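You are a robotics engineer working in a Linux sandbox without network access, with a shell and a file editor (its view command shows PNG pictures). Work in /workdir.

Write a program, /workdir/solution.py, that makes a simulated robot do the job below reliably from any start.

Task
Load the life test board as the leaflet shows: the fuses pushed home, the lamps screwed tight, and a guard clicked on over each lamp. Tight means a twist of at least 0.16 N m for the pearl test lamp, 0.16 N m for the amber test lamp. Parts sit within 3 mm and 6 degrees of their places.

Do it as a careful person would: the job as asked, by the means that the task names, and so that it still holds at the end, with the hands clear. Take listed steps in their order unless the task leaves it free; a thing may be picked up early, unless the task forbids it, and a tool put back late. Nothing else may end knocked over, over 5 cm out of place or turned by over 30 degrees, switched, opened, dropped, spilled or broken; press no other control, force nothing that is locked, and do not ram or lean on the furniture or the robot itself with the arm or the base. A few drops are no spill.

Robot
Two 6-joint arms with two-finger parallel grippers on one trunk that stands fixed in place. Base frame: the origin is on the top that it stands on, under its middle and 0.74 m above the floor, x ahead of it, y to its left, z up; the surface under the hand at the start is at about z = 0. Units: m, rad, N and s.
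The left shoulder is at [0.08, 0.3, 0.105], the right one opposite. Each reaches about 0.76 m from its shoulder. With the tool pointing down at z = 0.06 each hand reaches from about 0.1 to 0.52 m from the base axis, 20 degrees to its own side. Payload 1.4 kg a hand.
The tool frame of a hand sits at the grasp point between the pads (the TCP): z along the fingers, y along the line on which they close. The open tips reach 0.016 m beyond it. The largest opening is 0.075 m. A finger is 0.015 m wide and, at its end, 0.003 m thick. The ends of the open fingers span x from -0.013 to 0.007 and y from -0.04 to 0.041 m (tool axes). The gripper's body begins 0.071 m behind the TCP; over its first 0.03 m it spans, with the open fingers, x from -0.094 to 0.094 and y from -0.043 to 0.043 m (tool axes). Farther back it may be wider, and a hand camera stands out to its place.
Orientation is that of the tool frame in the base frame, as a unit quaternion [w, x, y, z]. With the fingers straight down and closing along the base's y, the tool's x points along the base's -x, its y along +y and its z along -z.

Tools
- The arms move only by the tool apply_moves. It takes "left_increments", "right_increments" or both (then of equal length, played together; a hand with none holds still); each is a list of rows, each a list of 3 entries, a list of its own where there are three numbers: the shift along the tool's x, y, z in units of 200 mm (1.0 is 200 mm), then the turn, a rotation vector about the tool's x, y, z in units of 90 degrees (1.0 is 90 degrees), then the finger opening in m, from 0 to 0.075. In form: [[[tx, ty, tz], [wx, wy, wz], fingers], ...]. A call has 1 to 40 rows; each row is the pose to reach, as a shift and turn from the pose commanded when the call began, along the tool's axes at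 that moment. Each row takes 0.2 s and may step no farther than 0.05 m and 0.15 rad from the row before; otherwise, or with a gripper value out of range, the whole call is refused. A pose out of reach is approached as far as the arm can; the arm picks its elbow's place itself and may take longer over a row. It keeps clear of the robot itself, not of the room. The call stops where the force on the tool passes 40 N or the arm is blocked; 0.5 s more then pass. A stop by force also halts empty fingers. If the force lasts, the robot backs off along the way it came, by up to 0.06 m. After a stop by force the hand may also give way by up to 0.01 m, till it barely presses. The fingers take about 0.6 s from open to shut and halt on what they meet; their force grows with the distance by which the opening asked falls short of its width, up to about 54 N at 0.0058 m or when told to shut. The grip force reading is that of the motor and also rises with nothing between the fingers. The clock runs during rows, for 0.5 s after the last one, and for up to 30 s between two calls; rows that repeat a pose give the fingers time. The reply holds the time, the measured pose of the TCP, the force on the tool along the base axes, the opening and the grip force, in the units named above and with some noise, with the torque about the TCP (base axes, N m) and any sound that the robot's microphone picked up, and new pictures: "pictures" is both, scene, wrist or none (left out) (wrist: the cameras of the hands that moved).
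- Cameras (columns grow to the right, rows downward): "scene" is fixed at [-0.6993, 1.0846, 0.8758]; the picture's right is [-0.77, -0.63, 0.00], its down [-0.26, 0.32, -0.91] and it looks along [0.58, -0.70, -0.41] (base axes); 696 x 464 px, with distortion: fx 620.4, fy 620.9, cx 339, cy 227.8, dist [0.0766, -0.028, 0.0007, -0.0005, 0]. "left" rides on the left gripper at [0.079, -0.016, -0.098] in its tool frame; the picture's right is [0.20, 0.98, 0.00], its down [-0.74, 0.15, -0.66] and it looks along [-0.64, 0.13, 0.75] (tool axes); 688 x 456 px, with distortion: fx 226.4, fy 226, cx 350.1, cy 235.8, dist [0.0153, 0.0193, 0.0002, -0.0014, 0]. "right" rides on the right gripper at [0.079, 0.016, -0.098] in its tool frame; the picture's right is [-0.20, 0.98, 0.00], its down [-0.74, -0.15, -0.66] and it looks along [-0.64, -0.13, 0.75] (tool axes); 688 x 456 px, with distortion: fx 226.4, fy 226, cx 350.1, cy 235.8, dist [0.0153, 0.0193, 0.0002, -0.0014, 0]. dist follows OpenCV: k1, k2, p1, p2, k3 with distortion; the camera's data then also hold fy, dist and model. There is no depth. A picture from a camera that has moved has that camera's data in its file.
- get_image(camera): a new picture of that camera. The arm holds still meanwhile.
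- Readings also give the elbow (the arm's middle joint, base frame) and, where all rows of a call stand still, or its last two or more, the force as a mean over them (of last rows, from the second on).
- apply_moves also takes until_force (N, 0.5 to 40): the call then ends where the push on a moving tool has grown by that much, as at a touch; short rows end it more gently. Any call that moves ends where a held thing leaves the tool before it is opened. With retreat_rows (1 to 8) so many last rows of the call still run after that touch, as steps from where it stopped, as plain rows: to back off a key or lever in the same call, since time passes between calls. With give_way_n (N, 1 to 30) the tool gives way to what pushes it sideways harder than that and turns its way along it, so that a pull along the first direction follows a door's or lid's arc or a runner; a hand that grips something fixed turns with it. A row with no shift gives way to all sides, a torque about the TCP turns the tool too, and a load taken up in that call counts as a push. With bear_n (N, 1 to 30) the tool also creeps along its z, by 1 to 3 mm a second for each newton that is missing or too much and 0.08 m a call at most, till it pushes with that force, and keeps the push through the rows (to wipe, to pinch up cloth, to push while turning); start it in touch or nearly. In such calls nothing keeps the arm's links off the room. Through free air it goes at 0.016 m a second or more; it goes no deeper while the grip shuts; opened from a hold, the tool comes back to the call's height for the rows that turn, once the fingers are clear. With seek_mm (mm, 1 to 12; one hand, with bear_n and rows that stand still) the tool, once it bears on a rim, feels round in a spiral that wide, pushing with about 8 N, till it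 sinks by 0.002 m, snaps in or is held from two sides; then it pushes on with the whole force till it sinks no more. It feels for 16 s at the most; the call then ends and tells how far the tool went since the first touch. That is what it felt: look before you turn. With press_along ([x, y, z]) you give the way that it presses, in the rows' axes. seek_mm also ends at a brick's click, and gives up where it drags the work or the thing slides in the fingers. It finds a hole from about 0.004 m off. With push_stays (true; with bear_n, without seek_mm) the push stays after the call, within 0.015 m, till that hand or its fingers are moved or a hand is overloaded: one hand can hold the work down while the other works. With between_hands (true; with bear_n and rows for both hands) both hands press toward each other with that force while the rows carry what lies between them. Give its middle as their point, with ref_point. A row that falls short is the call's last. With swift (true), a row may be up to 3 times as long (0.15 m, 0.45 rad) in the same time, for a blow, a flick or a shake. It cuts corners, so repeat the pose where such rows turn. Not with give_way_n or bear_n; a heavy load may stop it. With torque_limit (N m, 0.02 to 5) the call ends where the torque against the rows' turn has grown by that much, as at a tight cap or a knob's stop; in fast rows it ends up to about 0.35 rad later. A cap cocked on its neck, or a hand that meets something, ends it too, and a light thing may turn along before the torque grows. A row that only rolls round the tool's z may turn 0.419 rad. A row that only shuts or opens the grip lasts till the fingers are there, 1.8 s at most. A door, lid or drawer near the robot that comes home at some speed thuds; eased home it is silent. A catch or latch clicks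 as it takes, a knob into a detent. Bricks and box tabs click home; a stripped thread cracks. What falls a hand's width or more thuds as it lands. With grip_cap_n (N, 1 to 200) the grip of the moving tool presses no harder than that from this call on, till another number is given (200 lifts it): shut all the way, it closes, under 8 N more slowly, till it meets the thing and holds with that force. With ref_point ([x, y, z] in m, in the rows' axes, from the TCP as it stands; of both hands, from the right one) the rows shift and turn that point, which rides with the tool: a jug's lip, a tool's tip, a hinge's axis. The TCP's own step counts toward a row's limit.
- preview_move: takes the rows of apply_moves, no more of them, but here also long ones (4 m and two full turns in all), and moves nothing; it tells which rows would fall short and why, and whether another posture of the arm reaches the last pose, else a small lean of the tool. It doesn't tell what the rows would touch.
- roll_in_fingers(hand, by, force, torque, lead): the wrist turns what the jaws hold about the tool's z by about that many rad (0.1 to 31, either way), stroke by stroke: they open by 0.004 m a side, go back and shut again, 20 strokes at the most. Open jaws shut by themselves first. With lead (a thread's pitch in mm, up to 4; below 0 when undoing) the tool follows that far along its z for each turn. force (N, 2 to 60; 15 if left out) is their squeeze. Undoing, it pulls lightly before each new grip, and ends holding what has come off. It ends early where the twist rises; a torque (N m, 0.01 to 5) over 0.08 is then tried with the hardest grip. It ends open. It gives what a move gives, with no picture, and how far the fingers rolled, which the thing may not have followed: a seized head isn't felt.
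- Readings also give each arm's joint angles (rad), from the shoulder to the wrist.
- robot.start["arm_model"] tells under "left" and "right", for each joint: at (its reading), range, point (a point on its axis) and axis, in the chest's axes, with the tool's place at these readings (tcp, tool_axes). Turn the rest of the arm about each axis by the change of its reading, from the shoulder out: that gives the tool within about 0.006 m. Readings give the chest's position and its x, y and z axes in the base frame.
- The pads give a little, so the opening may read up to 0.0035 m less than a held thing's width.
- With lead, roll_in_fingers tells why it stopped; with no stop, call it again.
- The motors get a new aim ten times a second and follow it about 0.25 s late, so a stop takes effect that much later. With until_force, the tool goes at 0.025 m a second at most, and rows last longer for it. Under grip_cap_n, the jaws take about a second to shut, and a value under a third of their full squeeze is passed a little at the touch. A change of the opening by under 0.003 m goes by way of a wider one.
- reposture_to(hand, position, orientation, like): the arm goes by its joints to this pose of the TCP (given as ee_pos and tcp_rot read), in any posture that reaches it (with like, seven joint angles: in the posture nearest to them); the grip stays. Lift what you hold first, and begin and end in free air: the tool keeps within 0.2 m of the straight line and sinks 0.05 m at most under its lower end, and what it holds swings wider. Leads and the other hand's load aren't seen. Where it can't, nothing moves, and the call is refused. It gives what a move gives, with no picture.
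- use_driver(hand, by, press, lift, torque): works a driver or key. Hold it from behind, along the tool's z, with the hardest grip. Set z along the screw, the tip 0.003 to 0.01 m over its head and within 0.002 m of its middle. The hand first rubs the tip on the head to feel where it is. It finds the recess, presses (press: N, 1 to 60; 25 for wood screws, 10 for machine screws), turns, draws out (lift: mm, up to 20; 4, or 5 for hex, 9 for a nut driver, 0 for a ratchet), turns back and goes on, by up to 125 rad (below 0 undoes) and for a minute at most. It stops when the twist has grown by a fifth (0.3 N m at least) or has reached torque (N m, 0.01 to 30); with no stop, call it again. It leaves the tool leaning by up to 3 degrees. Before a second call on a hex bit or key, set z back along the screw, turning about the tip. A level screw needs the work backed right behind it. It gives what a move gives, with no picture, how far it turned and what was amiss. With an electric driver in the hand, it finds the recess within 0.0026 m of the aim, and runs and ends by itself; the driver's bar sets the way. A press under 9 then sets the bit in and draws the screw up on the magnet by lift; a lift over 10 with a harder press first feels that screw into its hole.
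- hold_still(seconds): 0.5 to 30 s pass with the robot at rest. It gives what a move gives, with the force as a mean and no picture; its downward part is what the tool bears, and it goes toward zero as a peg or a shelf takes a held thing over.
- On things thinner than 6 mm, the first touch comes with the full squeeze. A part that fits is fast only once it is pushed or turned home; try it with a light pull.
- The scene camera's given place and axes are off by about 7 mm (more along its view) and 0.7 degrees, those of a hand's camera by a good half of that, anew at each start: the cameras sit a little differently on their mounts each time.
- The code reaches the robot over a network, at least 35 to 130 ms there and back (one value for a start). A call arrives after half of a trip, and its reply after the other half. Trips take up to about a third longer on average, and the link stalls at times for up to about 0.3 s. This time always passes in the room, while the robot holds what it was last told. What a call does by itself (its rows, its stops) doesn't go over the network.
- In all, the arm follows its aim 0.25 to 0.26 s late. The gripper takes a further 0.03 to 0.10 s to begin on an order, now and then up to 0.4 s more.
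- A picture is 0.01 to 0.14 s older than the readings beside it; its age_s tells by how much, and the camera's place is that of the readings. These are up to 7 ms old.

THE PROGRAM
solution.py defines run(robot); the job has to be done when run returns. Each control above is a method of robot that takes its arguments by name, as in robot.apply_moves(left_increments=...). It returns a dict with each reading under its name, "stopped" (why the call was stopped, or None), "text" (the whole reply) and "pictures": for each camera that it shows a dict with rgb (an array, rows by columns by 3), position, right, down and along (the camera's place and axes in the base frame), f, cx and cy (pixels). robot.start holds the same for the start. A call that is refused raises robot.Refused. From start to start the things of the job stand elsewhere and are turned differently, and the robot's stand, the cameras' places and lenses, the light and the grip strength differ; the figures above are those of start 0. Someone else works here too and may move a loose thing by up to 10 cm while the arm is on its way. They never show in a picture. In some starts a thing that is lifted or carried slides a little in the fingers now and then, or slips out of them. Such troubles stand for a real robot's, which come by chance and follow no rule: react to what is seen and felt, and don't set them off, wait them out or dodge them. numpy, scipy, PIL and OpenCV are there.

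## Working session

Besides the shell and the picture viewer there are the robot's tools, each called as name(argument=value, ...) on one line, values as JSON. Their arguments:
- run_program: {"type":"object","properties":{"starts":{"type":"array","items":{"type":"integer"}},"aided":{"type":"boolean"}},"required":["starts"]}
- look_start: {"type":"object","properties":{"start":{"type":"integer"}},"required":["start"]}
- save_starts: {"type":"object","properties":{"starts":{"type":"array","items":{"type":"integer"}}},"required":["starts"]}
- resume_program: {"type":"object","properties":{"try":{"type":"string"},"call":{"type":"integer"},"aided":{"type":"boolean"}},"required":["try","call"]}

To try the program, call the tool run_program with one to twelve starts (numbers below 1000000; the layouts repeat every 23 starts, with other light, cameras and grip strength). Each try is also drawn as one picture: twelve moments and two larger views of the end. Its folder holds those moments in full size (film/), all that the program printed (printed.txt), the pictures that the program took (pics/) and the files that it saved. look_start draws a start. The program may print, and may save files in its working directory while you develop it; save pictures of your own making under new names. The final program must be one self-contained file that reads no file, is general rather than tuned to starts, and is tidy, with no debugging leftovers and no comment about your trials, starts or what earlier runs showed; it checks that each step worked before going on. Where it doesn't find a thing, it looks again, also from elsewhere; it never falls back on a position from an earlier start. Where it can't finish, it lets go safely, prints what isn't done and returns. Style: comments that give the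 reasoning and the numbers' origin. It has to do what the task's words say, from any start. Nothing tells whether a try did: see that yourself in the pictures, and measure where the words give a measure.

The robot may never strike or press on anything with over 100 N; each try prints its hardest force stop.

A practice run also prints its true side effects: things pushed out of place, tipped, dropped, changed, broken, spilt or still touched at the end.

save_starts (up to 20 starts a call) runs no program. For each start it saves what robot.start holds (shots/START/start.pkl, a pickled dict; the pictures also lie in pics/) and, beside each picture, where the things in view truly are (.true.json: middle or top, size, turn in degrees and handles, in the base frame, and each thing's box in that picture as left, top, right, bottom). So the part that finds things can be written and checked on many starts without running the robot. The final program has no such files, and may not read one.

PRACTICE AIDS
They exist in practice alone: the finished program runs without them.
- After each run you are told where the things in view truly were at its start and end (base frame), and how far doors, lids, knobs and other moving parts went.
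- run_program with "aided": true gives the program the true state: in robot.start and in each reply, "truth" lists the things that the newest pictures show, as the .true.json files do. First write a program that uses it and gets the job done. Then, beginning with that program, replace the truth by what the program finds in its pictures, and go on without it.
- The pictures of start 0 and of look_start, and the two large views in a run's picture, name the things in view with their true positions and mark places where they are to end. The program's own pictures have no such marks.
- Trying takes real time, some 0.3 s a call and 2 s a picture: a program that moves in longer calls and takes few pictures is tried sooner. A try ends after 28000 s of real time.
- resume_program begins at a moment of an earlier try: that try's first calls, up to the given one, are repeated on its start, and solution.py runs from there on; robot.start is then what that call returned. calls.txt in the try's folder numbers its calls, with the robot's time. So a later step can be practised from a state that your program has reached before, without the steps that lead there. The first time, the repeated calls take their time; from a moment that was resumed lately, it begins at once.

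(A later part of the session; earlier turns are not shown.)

run_program(starts=[25,26,30,31,35,36,37,38], aided=true)

```text
start 25: the program ran to its end; ended at 442 s after 239 calls; force stops 0; side effects: none; picture: runs/023_start25/film.png
truly, at the start (base frame, m): red fuse middle [0.189, 0.377, 0.023], turned -89.0 degrees; blue fuse middle [0.191, 0.281, 0.023], turned -89.0 degrees; red fuse middle [0.19, 0.329, 0.023], turned -89.0 degrees; red fuse middle [0.191, 0.233, 0.023], turned -89.0 degrees; blue fuse middle [0.188, 0.425, 0.023], turned -89.0 degrees; pearl test lamp middle [0.351, -0.083, 0.049], turned -84.0 degrees; amber test lamp middle [0.269, -0.016, 0.049], turned -84.0 degrees; pearl test lamp middle [0.422, -0.037, 0.049], turned -84.0 degrees; amber test lamp middle [0.343, -0.007, 0.049], turned -84.0 degrees; wire guard middle [0.098, 0.671, 0.057], turned -78.0 degrees; wire guard middle [0.144, 0.557, 0.057], turned -73.0 degrees; wire guard middle [0.252, 0.687, 0.057], turned -125.0 degrees; wire guard middle [0.227, 0.582, 0.057], turned -89.0 degrees; wire guard middle [0.421, 0.56, 0.057], turned -128.0 degrees; leaflet middle [0.582, 0.377, 0.133], turned -92.0 degrees; fuse holding strip middle [0.19, 0.329, 0.009], turned -89.0 degrees
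truly, at the end (base frame, m): red fuse middle [0.189, 0.376, 0.023], turned -89.0 degrees; blue fuse middle [0.19, 0.281, 0.023], turned -89.0 degrees; red fuse middle [0.19, 0.328, 0.023], turned -89.0 degrees; red fuse middle [0.106, -0.132, 0.007], turned -93.0 degrees; blue fuse middle [0.188, 0.424, 0.023], turned -89.0 degrees; amber test lamp middle [0.344, 0.332, 0.066], turned -42.0 degrees; pearl test lamp middle [0.422, -0.037, 0.049], turned -84.0 degrees; pearl test lamp middle [0.277, -0.091, 0.049], turned -84.0 degrees; amber test lamp middle [0.343, -0.007, 0.049], turned -84.0 degrees; wire guard middle [0.098, 0.671, 0.057], turned -78.0 degrees; wire guard middle [0.136, 0.525, 0.057], turned -73.0 degrees; wire guard middle [0.252, 0.687, 0.057], turned -125.0 degrees; wire guard middle [0.227, 0.582, 0.057], turned -89.0 degrees; wire guard middle [0.421, 0.56, 0.057], turned -128.0 degrees; fuse holding strip middle [0.19, 0.328, 0.009], turned -89.0 degrees
fuse:+fallen lamp: guard:

start 26: the program ran to its end; ended at 601 s after 264 calls; force stops 0; side effects: none; picture: runs/023_start26/film.png
truly, at the start (base frame, m): red fuse middle [0.15, -0.074, 0.023], turned -74.0 degrees; blue fuse middle [0.176, -0.166, 0.023], turned -74.0 degrees; red fuse middle [0.163, -0.12, 0.023], turned -74.0 degrees; red fuse middle [0.189, -0.213, 0.023], turned -74.0 degrees; blue fuse middle [0.137, -0.028, 0.023], turned -74.0 degrees; pearl test lamp middle [0.395, -0.582, 0.049], turned -56.0 degrees; amber test lamp middle [0.29, -0.562, 0.049], turned -56.0 degrees; pearl test lamp middle [0.435, -0.508, 0.049], turned -56.0 degrees; pearl test lamp middle [0.333, -0.624, 0.049], turned -56.0 degrees; amber test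 lamp middle [0.352, -0.519, 0.049], turned -56.0 degrees; wire guard middle [0.115, 0.094, 0.057], turned -82.0 degrees; wire guard middle [0.225, 0.055, 0.057], turned -89.0 degrees; wire guard middle [0.227, 0.202, 0.057], turned -65.0 degrees; wire guard middle [0.428, 0.018, 0.057], turned -94.0 degrees; wire guard middle [0.417, 0.108, 0.057], turned -81.0 degrees; small parts crate middle [0.62, 0.28, 0.045], turned -91.0 degrees
truly, at the end (base frame, m): red fuse middle [0.15, -0.074, 0.023], turned -74.0 degrees; blue fuse middle [0.177, -0.166, 0.023], turned -74.0 degrees; red fuse middle [0.163, -0.12, 0.023], turned -74.0 degrees; red fuse middle [0.174, -0.288, 0.007], turned -60.0 degrees; blue fuse middle [0.137, -0.028, 0.023], turned -74.0 degrees; amber test lamp middle [0.29, -0.562, 0.049], turned -56.0 degrees; pearl test lamp middle [0.435, -0.508, 0.049], turned -56.0 degrees; pearl test lamp middle [0.333, -0.624, 0.049], turned -56.0 degrees; wire guard middle [0.115, 0.094, 0.057], turned -82.0 degrees; wire guard middle [0.324, -0.12, 0.08], turned -125.0 degrees; wire guard middle [0.227, 0.202, 0.057], turned -65.0 degrees; wire guard middle [0.428, 0.018, 0.057], turned -94.0 degrees; wire guard middle [0.417, 0.108, 0.057], turned -81.0 degrees; fuse holding strip middle [0.163, -0.12, 0.009], turned -74.0 degrees; leaflet middle [0.602, -0.153, 0.133], turned -91.0 degrees
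fuse:+fallen lamp: guard:+missing

start 30: the program ran to its end; ended at 569 s after 251 calls; force stops 0; side effects: none; picture: runs/023_start30/film.png
truly, at the start (base frame, m): red fuse middle [0.154, 0.121, 0.023], turned -109.0 degrees; blue fuse middle [0.123, 0.03, 0.023], turned -109.0 degrees; red fuse middle [0.138, 0.076, 0.023], turned -109.0 degrees; red fuse middle [0.107, -0.015, 0.023], turned -109.0 degrees; blue fuse middle [0.17, 0.167, 0.023], turned -109.0 degrees; pearl test lamp middle [0.441, -0.265, 0.049], turned -71.0 degrees; amber test lamp middle [0.345, -0.219, 0.049], turned -71.0 degrees; pearl test lamp middle [0.499, -0.205, 0.049], turned -71.0 degrees; pearl test lamp middle [0.371, -0.29, 0.049], turned -71.0 degrees; amber test lamp middle [0.416, -0.194, 0.049], turned -71.0 degrees; wire guard middle [0.138, 0.472, 0.057], turned -62.0 degrees; wire guard middle [0.189, 0.305, 0.057], turned -103.0 degrees; wire guard middle [0.244, 0.479, 0.057], turned -84.0 degrees; wire guard middle [0.272, 0.36, 0.057], turned -95.0 degrees; wire guard middle [0.361, 0.438, 0.057], turned -83.0 degrees; lamp holding block middle [0.429, -0.23, 0.012], turned -71.0 degrees
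truly, at the end (base frame, m): red fuse middle [0.213, 0.067, 0.018], turned 47.0 degrees; blue fuse middle [0.123, 0.03, 0.023], turned -109.0 degrees; red fuse middle [0.138, 0.076, 0.023], turned -109.0 degrees; red fuse middle [0.107, -0.015, 0.023], turned -109.0 degrees; blue fuse middle [0.17, 0.166, 0.023], turned -109.0 degrees; pearl test lamp middle [0.441, -0.265, 0.049], turned -71.0 degrees; amber test lamp middle [0.345, -0.218, 0.049], turned 170.0 degrees; pearl test lamp middle [0.499, -0.205, 0.049], turned -71.0 degrees; pearl test lamp middle [0.371, -0.29, 0.049], turned -71.0 degrees; amber test lamp middle [0.416, -0.194, 0.049], turned -71.0 degrees; wire guard middle [0.138, 0.472, 0.057], turned -62.0 degrees; wire guard middle [0.189, 0.305, 0.057], turned -103.0 degrees; wire guard middle [0.244, 0.479, 0.057], turned -84.0 degrees; wire guard middle [0.271, 0.359, 0.057], turned -96.0 degrees; wire guard middle [0.361, 0.438, 0.057], turned -83.0 degrees; leaflet middle [0.541, 0.184, 0.133], turned -91.0 degrees
fuse:+fallen lamp: guard:+missing

start 31: the program ran to its end; ended at 702 s after 334 calls; force stops 0; side effects: none; picture: runs/023_start31/film.png
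truly, at the start (base frame, m): red fuse middle [0.18, -0.064, 0.023], turned -91.0 degrees; blue fuse middle [0.178, -0.16, 0.023], turned -91.0 degrees; red fuse middle [0.179, -0.112, 0.023], turned -91.0 degrees; red fuse middle [0.177, -0.208, 0.023], turned -91.0 degrees; blue fuse middle [0.181, -0.016, 0.023], turned -91.0 degrees; pearl test lamp middle [0.319, -0.555, 0.049], turned -90.0 degrees; amber test lamp middle [0.243, -0.479, 0.049], turned -90.0 degrees; pearl test lamp middle [0.394, -0.516, 0.049], turned -90.0 degrees; pearl test lamp middle [0.244, -0.555, 0.049], turned -90.0 degrees; amber test lamp middle [0.318, -0.479, 0.049], turned -90.0 degrees; wire guard middle [0.106, 0.158, 0.057], turned -74.0 degrees; wire guard middle [0.14, 0.069, 0.057], turned -83.0 degrees; wire guard middle [0.271, 0.161, 0.057], turned -54.0 degrees; wire guard middle [0.309, 0.064, 0.057], turned -92.0 degrees; wire guard middle [0.444, 0.134, 0.057], turned -122.0 degrees; lamp holding block middle [0.319, -0.517, 0.012], turned -90.0 degrees
truly, at the end (base frame, m): red fuse middle [0.18, -0.064, 0.023], turned -91.0 degrees; blue fuse middle [0.178, -0.16, 0.023], turned -91.0 degrees; red fuse middle [0.179, -0.112, 0.023], turned -91.0 degrees; red fuse middle [0.213, -0.309, 0.015], turned 24.0 degrees; blue fuse middle [0.182, -0.017, 0.023], turned -91.0 degrees; pearl test lamp middle [0.319, -0.555, 0.049], turned -90.0 degrees; amber test lamp middle [0.324, -0.36, 0.076], turned 91.0 degrees; pearl test lamp middle [0.394, -0.516, 0.049], turned -90.0 degrees; pearl test lamp middle [0.244, -0.555, 0.049], turned -90.0 degrees; amber test lamp middle [0.318, -0.479, 0.049], turned -90.0 degrees; wire guard middle [0.106, 0.158, 0.057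], turned -74.0 degrees; wire guard middle [0.185, 0.069, 0.028], turned 47.0 degrees; wire guard middle [0.271, 0.161, 0.057], turned -54.0 degrees; wire guard middle [0.309, 0.064, 0.057], turned -92.0 degrees; wire guard middle [0.444, 0.134, 0.057], turned -122.0 degrees; fuse holding strip middle [0.179, -0.112, 0.009], turned -91.0 degrees
fuse:+fallen lamp: guard:+fallen+missing

start 35: the program ran to its end; ended at 390 s after 207 calls; force stops 0; side effects: none; picture: runs/023_start35/film.png
truly, at the start (base frame, m): red fuse middle [0.17, -0.059, 0.023], turned -80.0 degrees; blue fuse middle [0.187, -0.153, 0.023], turned -80.0 degrees; red fuse middle [0.179, -0.106, 0.023], turned -80.0 degrees; red fuse middle [0.196, -0.2, 0.023], turned -80.0 degrees; blue fuse middle [0.162, -0.011, 0.023], turned -80.0 degrees; pearl test lamp middle [0.248, -0.559, 0.049], turned -114.0 degrees; amber test lamp middle [0.211, -0.459, 0.049], turned -114.0 degrees; pearl test lamp middle [0.332, -0.555, 0.049], turned -114.0 degrees; pearl test lamp middle [0.18, -0.529, 0.049], turned -114.0 degrees; amber test lamp middle [0.279, -0.49, 0.049], turned -114.0 degrees; wire guard middle [0.133, 0.086, 0.057], turned -85.0 degrees; wire guard middle [0.22, 0.1, 0.057], turned -87.0 degrees; wire guard middle [0.293, 0.191, 0.057], turned -99.0 degrees; wire guard middle [0.3, 0.089, 0.057], turned -87.0 degrees; wire guard middle [0.381, 0.095, 0.057], turned -81.0 degrees; small parts crate middle [0.62, 0.28, 0.045], turned -91.0 degrees
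truly, at the end (base frame, m): red fuse middle [0.17, -0.059, 0.023], turned -80.0 degrees; blue fuse middle [0.187, -0.153, 0.023], turned -80.0 degrees; red fuse middle [0.179, -0.106, 0.023], turned -80.0 degrees; red fuse middle [0.212, -0.319, 0.018], turned -78.0 degrees; blue fuse middle [0.162, -0.011, 0.023], turned -80.0 degrees; pearl test lamp middle [0.248, -0.559, 0.049], turned -114.0 degrees; amber test lamp middle [0.21, -0.459, 0.049], turned 121.0 degrees; pearl test lamp middle [0.332, -0.555, 0.049], turned -114.0 degrees; pearl test lamp middle [0.18, -0.529, 0.049], turned -114.0 degrees; amber test lamp middle [0.279, -0.49, 0.049], turned -114.0 degrees; wire guard middle [0.128, 0.048, 0.057], turned -85.0 degrees; wire guard middle [0.22, 0.1, 0.057], turned -87.0 degrees; wire guard middle [0.293, 0.191, 0.057], turned -99.0 degrees; wire guard middle [0.3, 0.089, 0.057], turned -87.0 degrees; wire guard middle [0.381, 0.095, 0.057], turned -81.0 degrees; lamp holding block middle [0.264, -0.525, 0.012], turned -114.0 degrees
fuse:+fallen lamp: guard:

start 36: the program ran to its end; ended at 799 s after 386 calls; force stops 0; side effects: none; picture: runs/023_start36/film.png
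truly, at the start (base frame, m): red fuse middle [0.154, 0.073, 0.023], turned -89.0 degrees; blue fuse middle [0.156, -0.023, 0.023], turned -89.0 degrees; red fuse middle [0.155, 0.025, 0.023], turned -89.0 degrees; red fuse middle [0.157, -0.071, 0.023], turned -89.0 degrees; blue fuse middle [0.153, 0.121, 0.023], turned -89.0 degrees; pearl test lamp middle [0.382, -0.289, 0.049], turned -94.0 degrees; amber test lamp middle [0.313, -0.21, 0.049], turned -92.0 degrees; pearl test lamp middle [0.461, -0.253, 0.049], turned -92.0 degrees; pearl test lamp middle [0.31, -0.286, 0.049], turned -92.0 degrees; amber test lamp middle [0.388, -0.213, 0.049], turned -92.0 degrees; wire guard middle [0.133, 0.424, 0.057], turned -90.0 degrees; wire guard middle [0.161, 0.283, 0.057], turned -108.0 degrees; wire guard middle [0.259, 0.491, 0.057], turned -99.0 degrees; wire guard middle [0.225, 0.39, 0.057], turned -90.0 degrees; wire guard middle [0.39, 0.415, 0.057], turned -76.0 degrees; lamp holding block middle [0.386, -0.251, 0.012], turned -92.0 degrees
truly, at the end (base frame, m): red fuse middle [0.154, 0.073, 0.023], turned -89.0 degrees; blue fuse middle [0.156, -0.023, 0.023], turned -89.0 degrees; red fuse middle [0.155, 0.025, 0.023], turned -89.0 degrees; red fuse middle [0.264, -0.06, 0.042], turned 91.0 degrees; blue fuse middle [0.153, 0.121, 0.023], turned -89.0 degrees; pearl test lamp middle [0.382, -0.29, 0.049], turned -94.0 degrees; amber test lamp middle [0.313, -0.21, 0.049], turned -92.0 degrees; pearl test lamp middle [0.461, -0.253, 0.049], turned -92.0 degrees; pearl test lamp middle [0.357, -0.004, 0.066], turned -50.0 degrees; amber test lamp middle [0.388, -0.213, 0.049], turned -92.0 degrees; wire guard middle [0.133, 0.424, 0.057], turned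 -90.0 degrees; wire guard middle [0.161, 0.283, 0.057], turned -108.0 degrees; wire guard middle [0.328, 0.595, 0.057], turned -85.0 degrees; wire guard middle [0.223, 0.391, 0.057], turned -83.0 degrees; wire guard middle [0.39, 0.415, 0.057], turned -76.0 degrees; small parts crate middle [0.62, 0.58, 0.045], turned -91.0 degrees
fuse: lamp: guard:

start 37: the program ran to its end; ended at 542 s after 265 calls; force stops 0; side effects: none; picture: runs/023_start37/film.png
truly, at the start (base frame, m): blue fuse middle [0.182, -0.024, 0.023], turned -82.0 degrees; red fuse middle [0.175, 0.024, 0.023], turned -82.0 degrees; red fuse middle [0.188, -0.071, 0.023], turned -82.0 degrees; pearl test lamp middle [0.292, -0.262, 0.049], turned -77.0 degrees; amber test lamp middle [0.202, -0.205, 0.049], turned -77.0 degrees; pearl test lamp middle [0.356, -0.208, 0.049], turned -77.0 degrees; pearl test lamp middle [0.219, -0.279, 0.049], turned -77.0 degrees; amber test lamp middle [0.275, -0.188, 0.049], turned -77.0 degrees; wire guard middle [0.157, 0.49, 0.057], turned -67.0 degrees; wire guard middle [0.196, 0.394, 0.057], turned -53.0 degrees; wire guard middle [0.325, 0.504, 0.057], turned -110.0 degrees; wire guard middle [0.304, 0.374, 0.057], turned -84.0 degrees; wire guard middle [0.387, 0.416, 0.057], turned -96.0 degrees; leaflet middle [0.54, 0.212, 0.133], turned -88.0 degrees; lamp holding block middle [0.283, -0.225, 0.012], turned -77.0 degrees; fuse holding strip middle [0.175, 0.024, 0.009], turned -82.0 degrees
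truly, at the end (base frame, m): red fuse middle [0.264, 0.18, 0.042], turned 89.0 degrees; amber test lamp middle [0.324, 0.143, 0.042], turned -56.0 degrees; pearl test lamp middle [0.356, -0.208, 0.049], turned -77.0 degrees; pearl test lamp middle [0.219, -0.279, 0.049], turned -77.0 degrees; wire guard middle [0.141, 0.409, 0.029], turned -25.0 degrees; wire guard middle [0.196, 0.394, 0.057], turned -53.0 degrees; wire guard middle [0.325, 0.504, 0.057], turned -110.0 degrees; wire guard middle [0.304, 0.374, 0.057], turned -84.0 degrees; wire guard middle [0.387, 0.416, 0.057], turned -96.0 degrees; lamp holding block middle [0.283, -0.225, 0.012], turned -77.0 degrees; fuse holding strip middle [0.175, 0.024, 0.009], turned -82.0 degrees; leaflet middle [0.54, 0.212, 0.133], turned -88.0 degrees
fuse: lamp:+fallen guard:+fallen

start 38: the program ran to its end; ended at 432 s after 225 calls; force stops 0; side effects: none; picture: runs/023_start38/film.png
truly, at the start (base frame, m): red fuse middle [0.162, 0.184, 0.023], turned -99.0 degrees; blue fuse middle [0.147, 0.089, 0.023], turned -99.0 degrees; red fuse middle [0.154, 0.136, 0.023], turned -99.0 degrees; red fuse middle [0.139, 0.042, 0.023], turned -99.0 degrees; pearl test lamp middle [0.257, -0.172, 0.049], turned -101.0 degrees; amber test lamp middle [0.197, -0.084, 0.049], turned -101.0 degrees; pearl test lamp middle [0.338, -0.149, 0.049], turned -101.0 degrees; pearl test lamp middle [0.183, -0.159, 0.049], turned -101.0 degrees; amber test lamp middle [0.271, -0.098, 0.049], turned -101.0 degrees; wire guard middle [0.109, 0.471, 0.057], turned -82.0 degrees; wire guard middle [0.191, 0.483, 0.057], turned -80.0 degrees; wire guard middle [0.245, 0.592, 0.057], turned -115.0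 degrees; wire guard middle [0.29, 0.504, 0.057], turned -81.0 degrees; wire guard middle [0.416, 0.522, 0.057], turned -106.0 degrees; leaflet middle [0.593, 0.324, 0.133], turned -91.0 degrees; lamp holding block middle [0.264, -0.135, 0.012], turned -101.0 degrees
truly, at the end (base frame, m): red fuse middle [0.162, 0.184, 0.023], turned -99.0 degrees; blue fuse middle [0.147, 0.089, 0.023], turned -99.0 degrees; red fuse middle [0.264, 0.2, 0.047], turned 90.0 degrees; red fuse middle [0.139, 0.042, 0.023], turned -99.0 degrees; pearl test lamp middle [0.257, -0.172, 0.049], turned -101.0 degrees; amber test lamp middle [0.333, 0.236, 0.066], turned -48.0 degrees; pearl test lamp middle [0.338, -0.149, 0.049], turned -101.0 degrees; pearl test lamp middle [0.183, -0.159, 0.049], turned -101.0 degrees; amber test lamp middle [0.271, -0.098, 0.049], turned -101.0 degrees; wire guard middle [0.109, 0.471, 0.057], turned -82.0 degrees; wire guard middle [0.208, 0.474, 0.057], turned -80.0 degrees; wire guard middle [0.245, 0.592, 0.057], turned -115.0 degrees; wire guard middle [0.29, 0.504, 0.057], turned -81.0 degrees; wire guard middle [0.416, 0.522, 0.057], turned -106.0 degrees; fuse holding strip middle [0.154, 0.136, 0.009], turned -99.0 degrees; leaflet middle [0.593, 0.324, 0.133], turned -91.0 degrees
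fuse: lamp: guard:
```

```bash
cd /workdir && ls runs | tail -12 && wc -l src/*.py && for d in runs/023_*; do echo == $d; grep -E "EXAMINED|NEW|MISHAP|STRAY" $d/trace.txt | cut -c1-200 | head -20; done
```

```text
022_start54
022_start55
022_start58
022_start60
023_start25
023_start26
023_start30
023_start31
023_start35
023_start36
023_start37
023_start38
   126 src/a_geom.py
   220 src/b_cam.py
    98 src/c_board.py
   333 src/d_parts.py
   446 src/e_arm.py
   141 src/f_plan.py
   346 src/g_bench.py
   141 src/h_job.py
   345 src/i_run.py
  2196 total
== runs/023_start25
[26 45s]    NEW red fuse [191.  374.4] 3.64
[26 45s]    NEW red fuse [193.2 326.4] 1.91
[26 45s]    NEW blue fuse [188.4 422.3] 3.03
[26 45s]    NEW blue fuse [196.2 278.5] 1.5
[26 45s]    NEW red fuse [199.  230.5] 2.65
[26 45s]    NEW pearl lamp [299.8 -87.1] 1.88
[26 45s]    NEW amber lamp [287.9 -14.5] 1.44
[26 45s]    NEW amber lamp [363.   -0.7] 5.18
[26 45s]    NEW pearl lamp [373.3 -75.9] 1.41
[26 45s]    NEW pearl lamp [441.6 -27.2] 2.37
[26 45s]    NEW guard [137.1 553.1] 1.75
[26 45s]    NEW guard [239.9 688. ] 1.52
[26 45s]    NEW guard [219.1 581.4] 2.02
[26 45s]    NEW guard [415.9 567.7] 2.21
[26 45s]    NEW guard [ 87.7 665.9] 0.39
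[48 92s] MISHAP the red fuse slipped out of the fingers
[73 130s]    NEW red fuse [190.2 220.9] 0.83
[80 160s]    EXAMINED red fuse 0.96 (array([214.9, 224.1,  24.7]), 'TRUE [0.188, 0.225, 0.024] err [0.4 0.1 0.6] tilt 90/90.3 yaw 1/-179.2')
[92 179s] MISHAP the red fuse lies too awkwardly in the hand
[93 180s] MISHAP the red fuse lies too awkwardly in the hand
== runs/023_start26
[26 43s]    NEW red fuse [167.5 -72.5] 3.53
[26 43s]    NEW red fuse [ 183.8 -117.5] 3.85
[26 43s]    NEW blue fuse [151.7 -26.6] 3.04
[26 43s]    NEW red fuse [ 216.4 -208.1] 3.04
[26 43s]    NEW blue fuse [ 200.  -162.3] 2.88
[26 43s]    NEW amber lamp [ 342.6 -549.6] 5.26
[26 43s]    NEW amber lamp [ 400.7 -506.3] 3.51
[26 43s]    NEW pearl lamp [ 448.6 -567. ] 2.32
[26 43s]    NEW pearl lamp [ 389.5 -615. ] 3.47
[26 43s]    NEW pearl lamp [ 484.1 -488.9] 5.78
[26 43s]    NEW guard [226.8 208.2] 2.44
[26 43s]    NEW guard [234.5  63. ] 1.93
[26 43s]    NEW guard [121.3  95.1] 1.22
[26 43s]    NEW guard [439.6  39.4] 2.04
[26 43s]    NEW guard [417.9 127.9] 1.22
[45 81s] MISHAP the red fuse slipped out of the fingers
[77 148s]    EXAMINED red fuse 0.94 (array([ 221.7, -273.7,    7.5]), 'TRUE [0.174, -0.288, 0.007] err [0.4 0.4 0.7] tilt 90/89.2 yaw 30/-149.7')
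[100 188s] MISHAP the amber lamp slipped out of the fingers
[125 229s]    NEW amber lamp [ 331.4 -502.1] 0.19
[131 250s]    EXAMINED amber lamp 0.09 (array([ 326.2, -566.6,   69.1]), 'TRUE [0.29, -0.562, 0.049] err [-4.8 26.3 15.6] tilt 0/95.8 yaw 34/74.7')
== runs/023_start30
[26 45s]    NEW red fuse [103.  -15.9] 4.1
[26 45s]    NEW red fuse [134.6  74.7] 4.31
[26 45s]    NEW blue fuse [118.8  29.5] 2.62
[26 45s]    NEW red fuse [150.4 120.4] 2.83
[26 45s]    NEW blue fuse [166.3 165.3] 2.49
[26 45s]    NEW pearl lamp [ 363.8 -294.3] 6.51
[26 45s]    NEW amber lamp [ 337.5 -222.5] 2.37
[26 45s]    NEW amber lamp [ 410.5 -195.4] 2.69
[26 45s]    NEW pearl lamp [ 491.9 -208.9] 3.44
[26 45s]    NEW pearl lamp [ 436.3 -267.4] 2.56
[26 45s]    NEW guard [242.5 478.8] 2.3
[26 45s]    NEW guard [136.9 471.5] 1.56
[26 45s]    NEW guard [270.5 359. ] 1.97
[26 45s]    NEW guard [186.4 304.8] 1.64
[26 45s]    NEW guard [361.2 436.4] 2.43
[46 93s] MISHAP the red fuse slipped out of the fingers
[71 133s]    NEW red fuse [202.   54.5] 1.0
[78 163s]    EXAMINED red fuse 0.39 (array([207.3,  64.7,  13.2]), 'TRUE [0.213, 0.067, 0.018] err [-6.8 -5.4 11.9] tilt 180/21.8 yaw 137/133.8')
[84 182s]    EXAMINED red fuse 0.58 (array([225. ,  82.1,   6.5]), 'TRUE [0.213, 0.067, 0.018] err [ 3.8  3.9 -6.8] tilt 180/74.8 yaw 137/-34.2')
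[106 224s] MISHAP the amber lamp slipped out of the fingers
== runs/023_start31
[26 43s]    NEW red fuse [ 165.8 -121.7] 2.57
[26 43s]    NEW red fuse [ 162.2 -217.6] 2.42
[26 43s]    NEW blue fuse [ 164.1 -170. ] 3.06
[26 43s]    NEW blue fuse [169.8 -25.5] 3.33
[26 43s]    NEW red fuse [167.7 -73.9] 1.69
[26 43s]    NEW pearl lamp [ 224.8 -565.8] 2.92
[26 43s]    NEW amber lamp [ 225.7 -489.2] 3.66
[26 43s]    NEW amber lamp [ 300.4 -490.7] 5.31
[26 43s]    NEW pearl lamp [ 301.6 -566.8] 2.62
[26 43s]    NEW pearl lamp [ 376.1 -529.9] 3.02
[26 43s]    NEW guard [130.2  61.8] 2.03
[26 43s]    NEW guard [298.8  51.9] 1.84
[26 43s]    NEW guard [ 97.8 152.3] 1.09
[26 43s]    NEW guard [262.9 149.1] 2.08
[26 43s]    NEW guard [434.5 126.4] 0.74
[47 85s] MISHAP the red fuse slipped out of the fingers
[73 126s]    NEW red fuse [ 190.3 -287.8] 0.35
[79 148s]    EXAMINED red fuse 0.57 (array([ 197.4, -330.6,    5.8]), 'TRUE [0.213, -0.309, 0.015] err [-0.3  4.8 -2. ] tilt 90/66.5 yaw 114/-179.9')
[82 154s] MISHAP the red fuse is not where it was
[106 197s]    NEW red fuse [ 190.1 -288.7] 0.31
== runs/023_start35
[26 43s]    NEW red fuse [185.3 -99.7] 2.82
[26 43s]    NEW blue fuse [167.1  -5.2] 3.74
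[26 43s]    NEW red fuse [176.2 -53. ] 3.09
[26 43s]    NEW blue fuse [ 195.8 -147. ] 3.08
[26 43s]    NEW red fuse [ 204.9 -193.7] 2.88
[26 43s]    NEW pearl lamp [ 192.4 -522.4] 4.27
[26 43s]    NEW amber lamp [ 221.5 -453.5] 5.26
[26 43s]    NEW pearl lamp [ 261.6 -552.4] 2.68
[26 43s]    NEW amber lamp [ 291.2 -484.9] 4.86
[26 43s]    NEW pearl lamp [ 344.9 -549.8] 4.02
[26 43s]    NEW guard [138.4  90.3] 2.41
[26 43s]    NEW guard [224.7 106.9] 1.95
[26 43s]    NEW guard [297.3 199.1] 1.8
[26 43s]    NEW guard [305.7  98.3] 1.1
[26 43s]    NEW guard [386.5 104. ] 1.18
[47 82s] MISHAP the red fuse slipped out of the fingers
[73 124s]    NEW red fuse [ 213.6 -287.7] 1.44
[79 145s]    EXAMINED red fuse 0.11 (array([ 212.3, -315.6,   28.1]), 'TRUE [0.212, -0.319, 0.018] err [-1.  10.2  0.8] tilt 180/120.9 yaw 12/8.8')
[85 165s]    EXAMINED red fuse 0.53 (array([ 229.1, -334.1,   13. ]), 'TRUE [0.212, -0.319, 0.018] err [ 3.  -3.7 -5.8] tilt 180/92.7 yaw 12/90.7')
[104 198s] MISHAP the amber lamp slipped out of the fingers
== runs/023_start36
[26 43s]    NEW blue fuse [137.7 -36.2] 2.36
[26 43s]    NEW red fuse [137.3 -83.9] 3.27
[26 43s]    NEW red fuse [138.5  12. ] 2.7
[26 43s]    NEW blue fuse [139.9 108.3] 2.59
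[26 43s]    NEW red fuse [139.1  60.1] 2.87
[26 43s]    NEW pearl lamp [ 279.6 -303. ] 3.05
[26 43s]    NEW amber lamp [ 288.  -228.3] 2.26
[26 43s]    NEW amber lamp [ 359. -233.] 1.48
[26 43s]    NEW pearl lamp [ 347.5 -309.2] 3.07
[26 43s]    NEW pearl lamp [ 427.4 -276.2] 2.3
[26 43s]    NEW guard [131.4 412. ] 1.85
[26 43s]    NEW guard [260.4 475. ] 2.72
[26 43s]    NEW guard [221.5 374.7] 2.48
[26 43s]    NEW guard [153.5 268.7] 1.95
[26 43s]    NEW guard [387.9 392.9] 2.94
[45 79s] MISHAP the red fuse slipped out of the fingers
[71 123s]    NEW red fuse [158.7 -54.4] 0.41
[77 142s]    EXAMINED red fuse 0.78 (array([185.7, -46.2,  -4.5]), 'TRUE [0.19, -0.034, 0.007] err [ 0.4  0.2 -0.6] tilt 90/52.9 yaw 1/-177.0')
[82 160s] MISHAP the red fuse is not where it was
[105 199s]    NEW red fuse [158.9 -54.2] 0.27
== runs/023_start37
[26 44s]    NEW blue fuse [159.1 123.7] 2.52
[26 44s]    NEW red fuse [203.8 -64.1] 2.5
[26 44s]    NEW blue fuse [193.3 -16.8] 2.81
[26 44s]    NEW red fuse [181.   29.8] 3.5
[26 44s]    NEW red fuse [171.   76.1] 2.35
[26 44s]    NEW pearl lamp [ 248.7 -286.5] 3.32
[26 44s]    NEW amber lamp [ 301.2 -170. ] 3.42
[26 44s]    NEW pearl lamp [ 318.3 -263.2] 3.88
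[26 44s]    NEW amber lamp [ 229.6 -194.4] 2.92
[26 44s]    NEW pearl lamp [ 383.3 -182.3] 1.05
[26 44s]    NEW guard [118.8 492.5] 1.85
[26 44s]    NEW guard [166.5 399.8] 1.92
[26 44s]    NEW guard [283.1 520.6] 2.04
[26 44s]    NEW guard [274.6 387.7] 2.68
[26 44s]    NEW guard [356.6 439.1] 1.99
[47 91s] MISHAP the red fuse slipped out of the fingers
[72 130s]    NEW red fuse [195.1  68.1] 0.17
[79 159s]    EXAMINED red fuse 0.85 (array([227.2,  68.8,   6.8]), 'TRUE [0.207, 0.054, 0.007] err [0.3 0.5 0.9] tilt 90/86.2 yaw 14/-166.0')
[82 168s] MISHAP the red fuse is not where it was
[105 205s]    NEW red fuse [195.9  67. ] 0.27
== runs/023_start38
[26 45s]    NEW red fuse [159.4 177.2] 3.52
[26 45s]    NEW red fuse [153.4 129.6] 4.62
[26 45s]    NEW red fuse [141.5  34.3] 2.91
[26 45s]    NEW blue fuse [147.5  81.4] 1.0
[26 45s]    NEW blue fuse [165.4 224.7] 1.85
[26 45s]    NEW pearl lamp [ 192.5 -163.4] 3.21
[26 45s]    NEW pearl lamp [ 265.9 -175.7] 3.42
[26 45s]    NEW amber lamp [203.8 -88.2] 2.1
[26 45s]    NEW amber lamp [278.6 -99.9] 1.62
[26 45s]    NEW pearl lamp [ 346.8 -149.5] 2.43
[26 45s]    NEW guard [178.9 478.9] 2.35
[26 45s]    NEW guard [229.5 589. ] 1.84
[26 45s]    NEW guard [ 97.1 463.5] 1.46
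[26 45s]    NEW guard [277.5 503.2] 2.64
[26 45s]    NEW guard [403.7 524.7] 1.79
[46 91s] MISHAP the red fuse slipped out of the fingers
[71 130s]    NEW red fuse [188.1  34.8] 1.09
[78 160s]    EXAMINED red fuse 0.92 (array([174.6,  45.9,   7.3]), 'TRUE [0.187, 0.04, 0.007] err [-0.6 -0.   0.8] tilt 90/88.4 yaw 139/-41.2')
[146 269s] MISHAP the amber lamp slipped out of the fingers
[177 337s]    EXAMINED amber lamp 0.9 (array([329.6, 234.5,  21.1]), 'TRUE [0.333, 0.236, 0.066] err [ 0.4 -0.4 -0.9] tilt 0/0.5 yaw 42/163.2')
```

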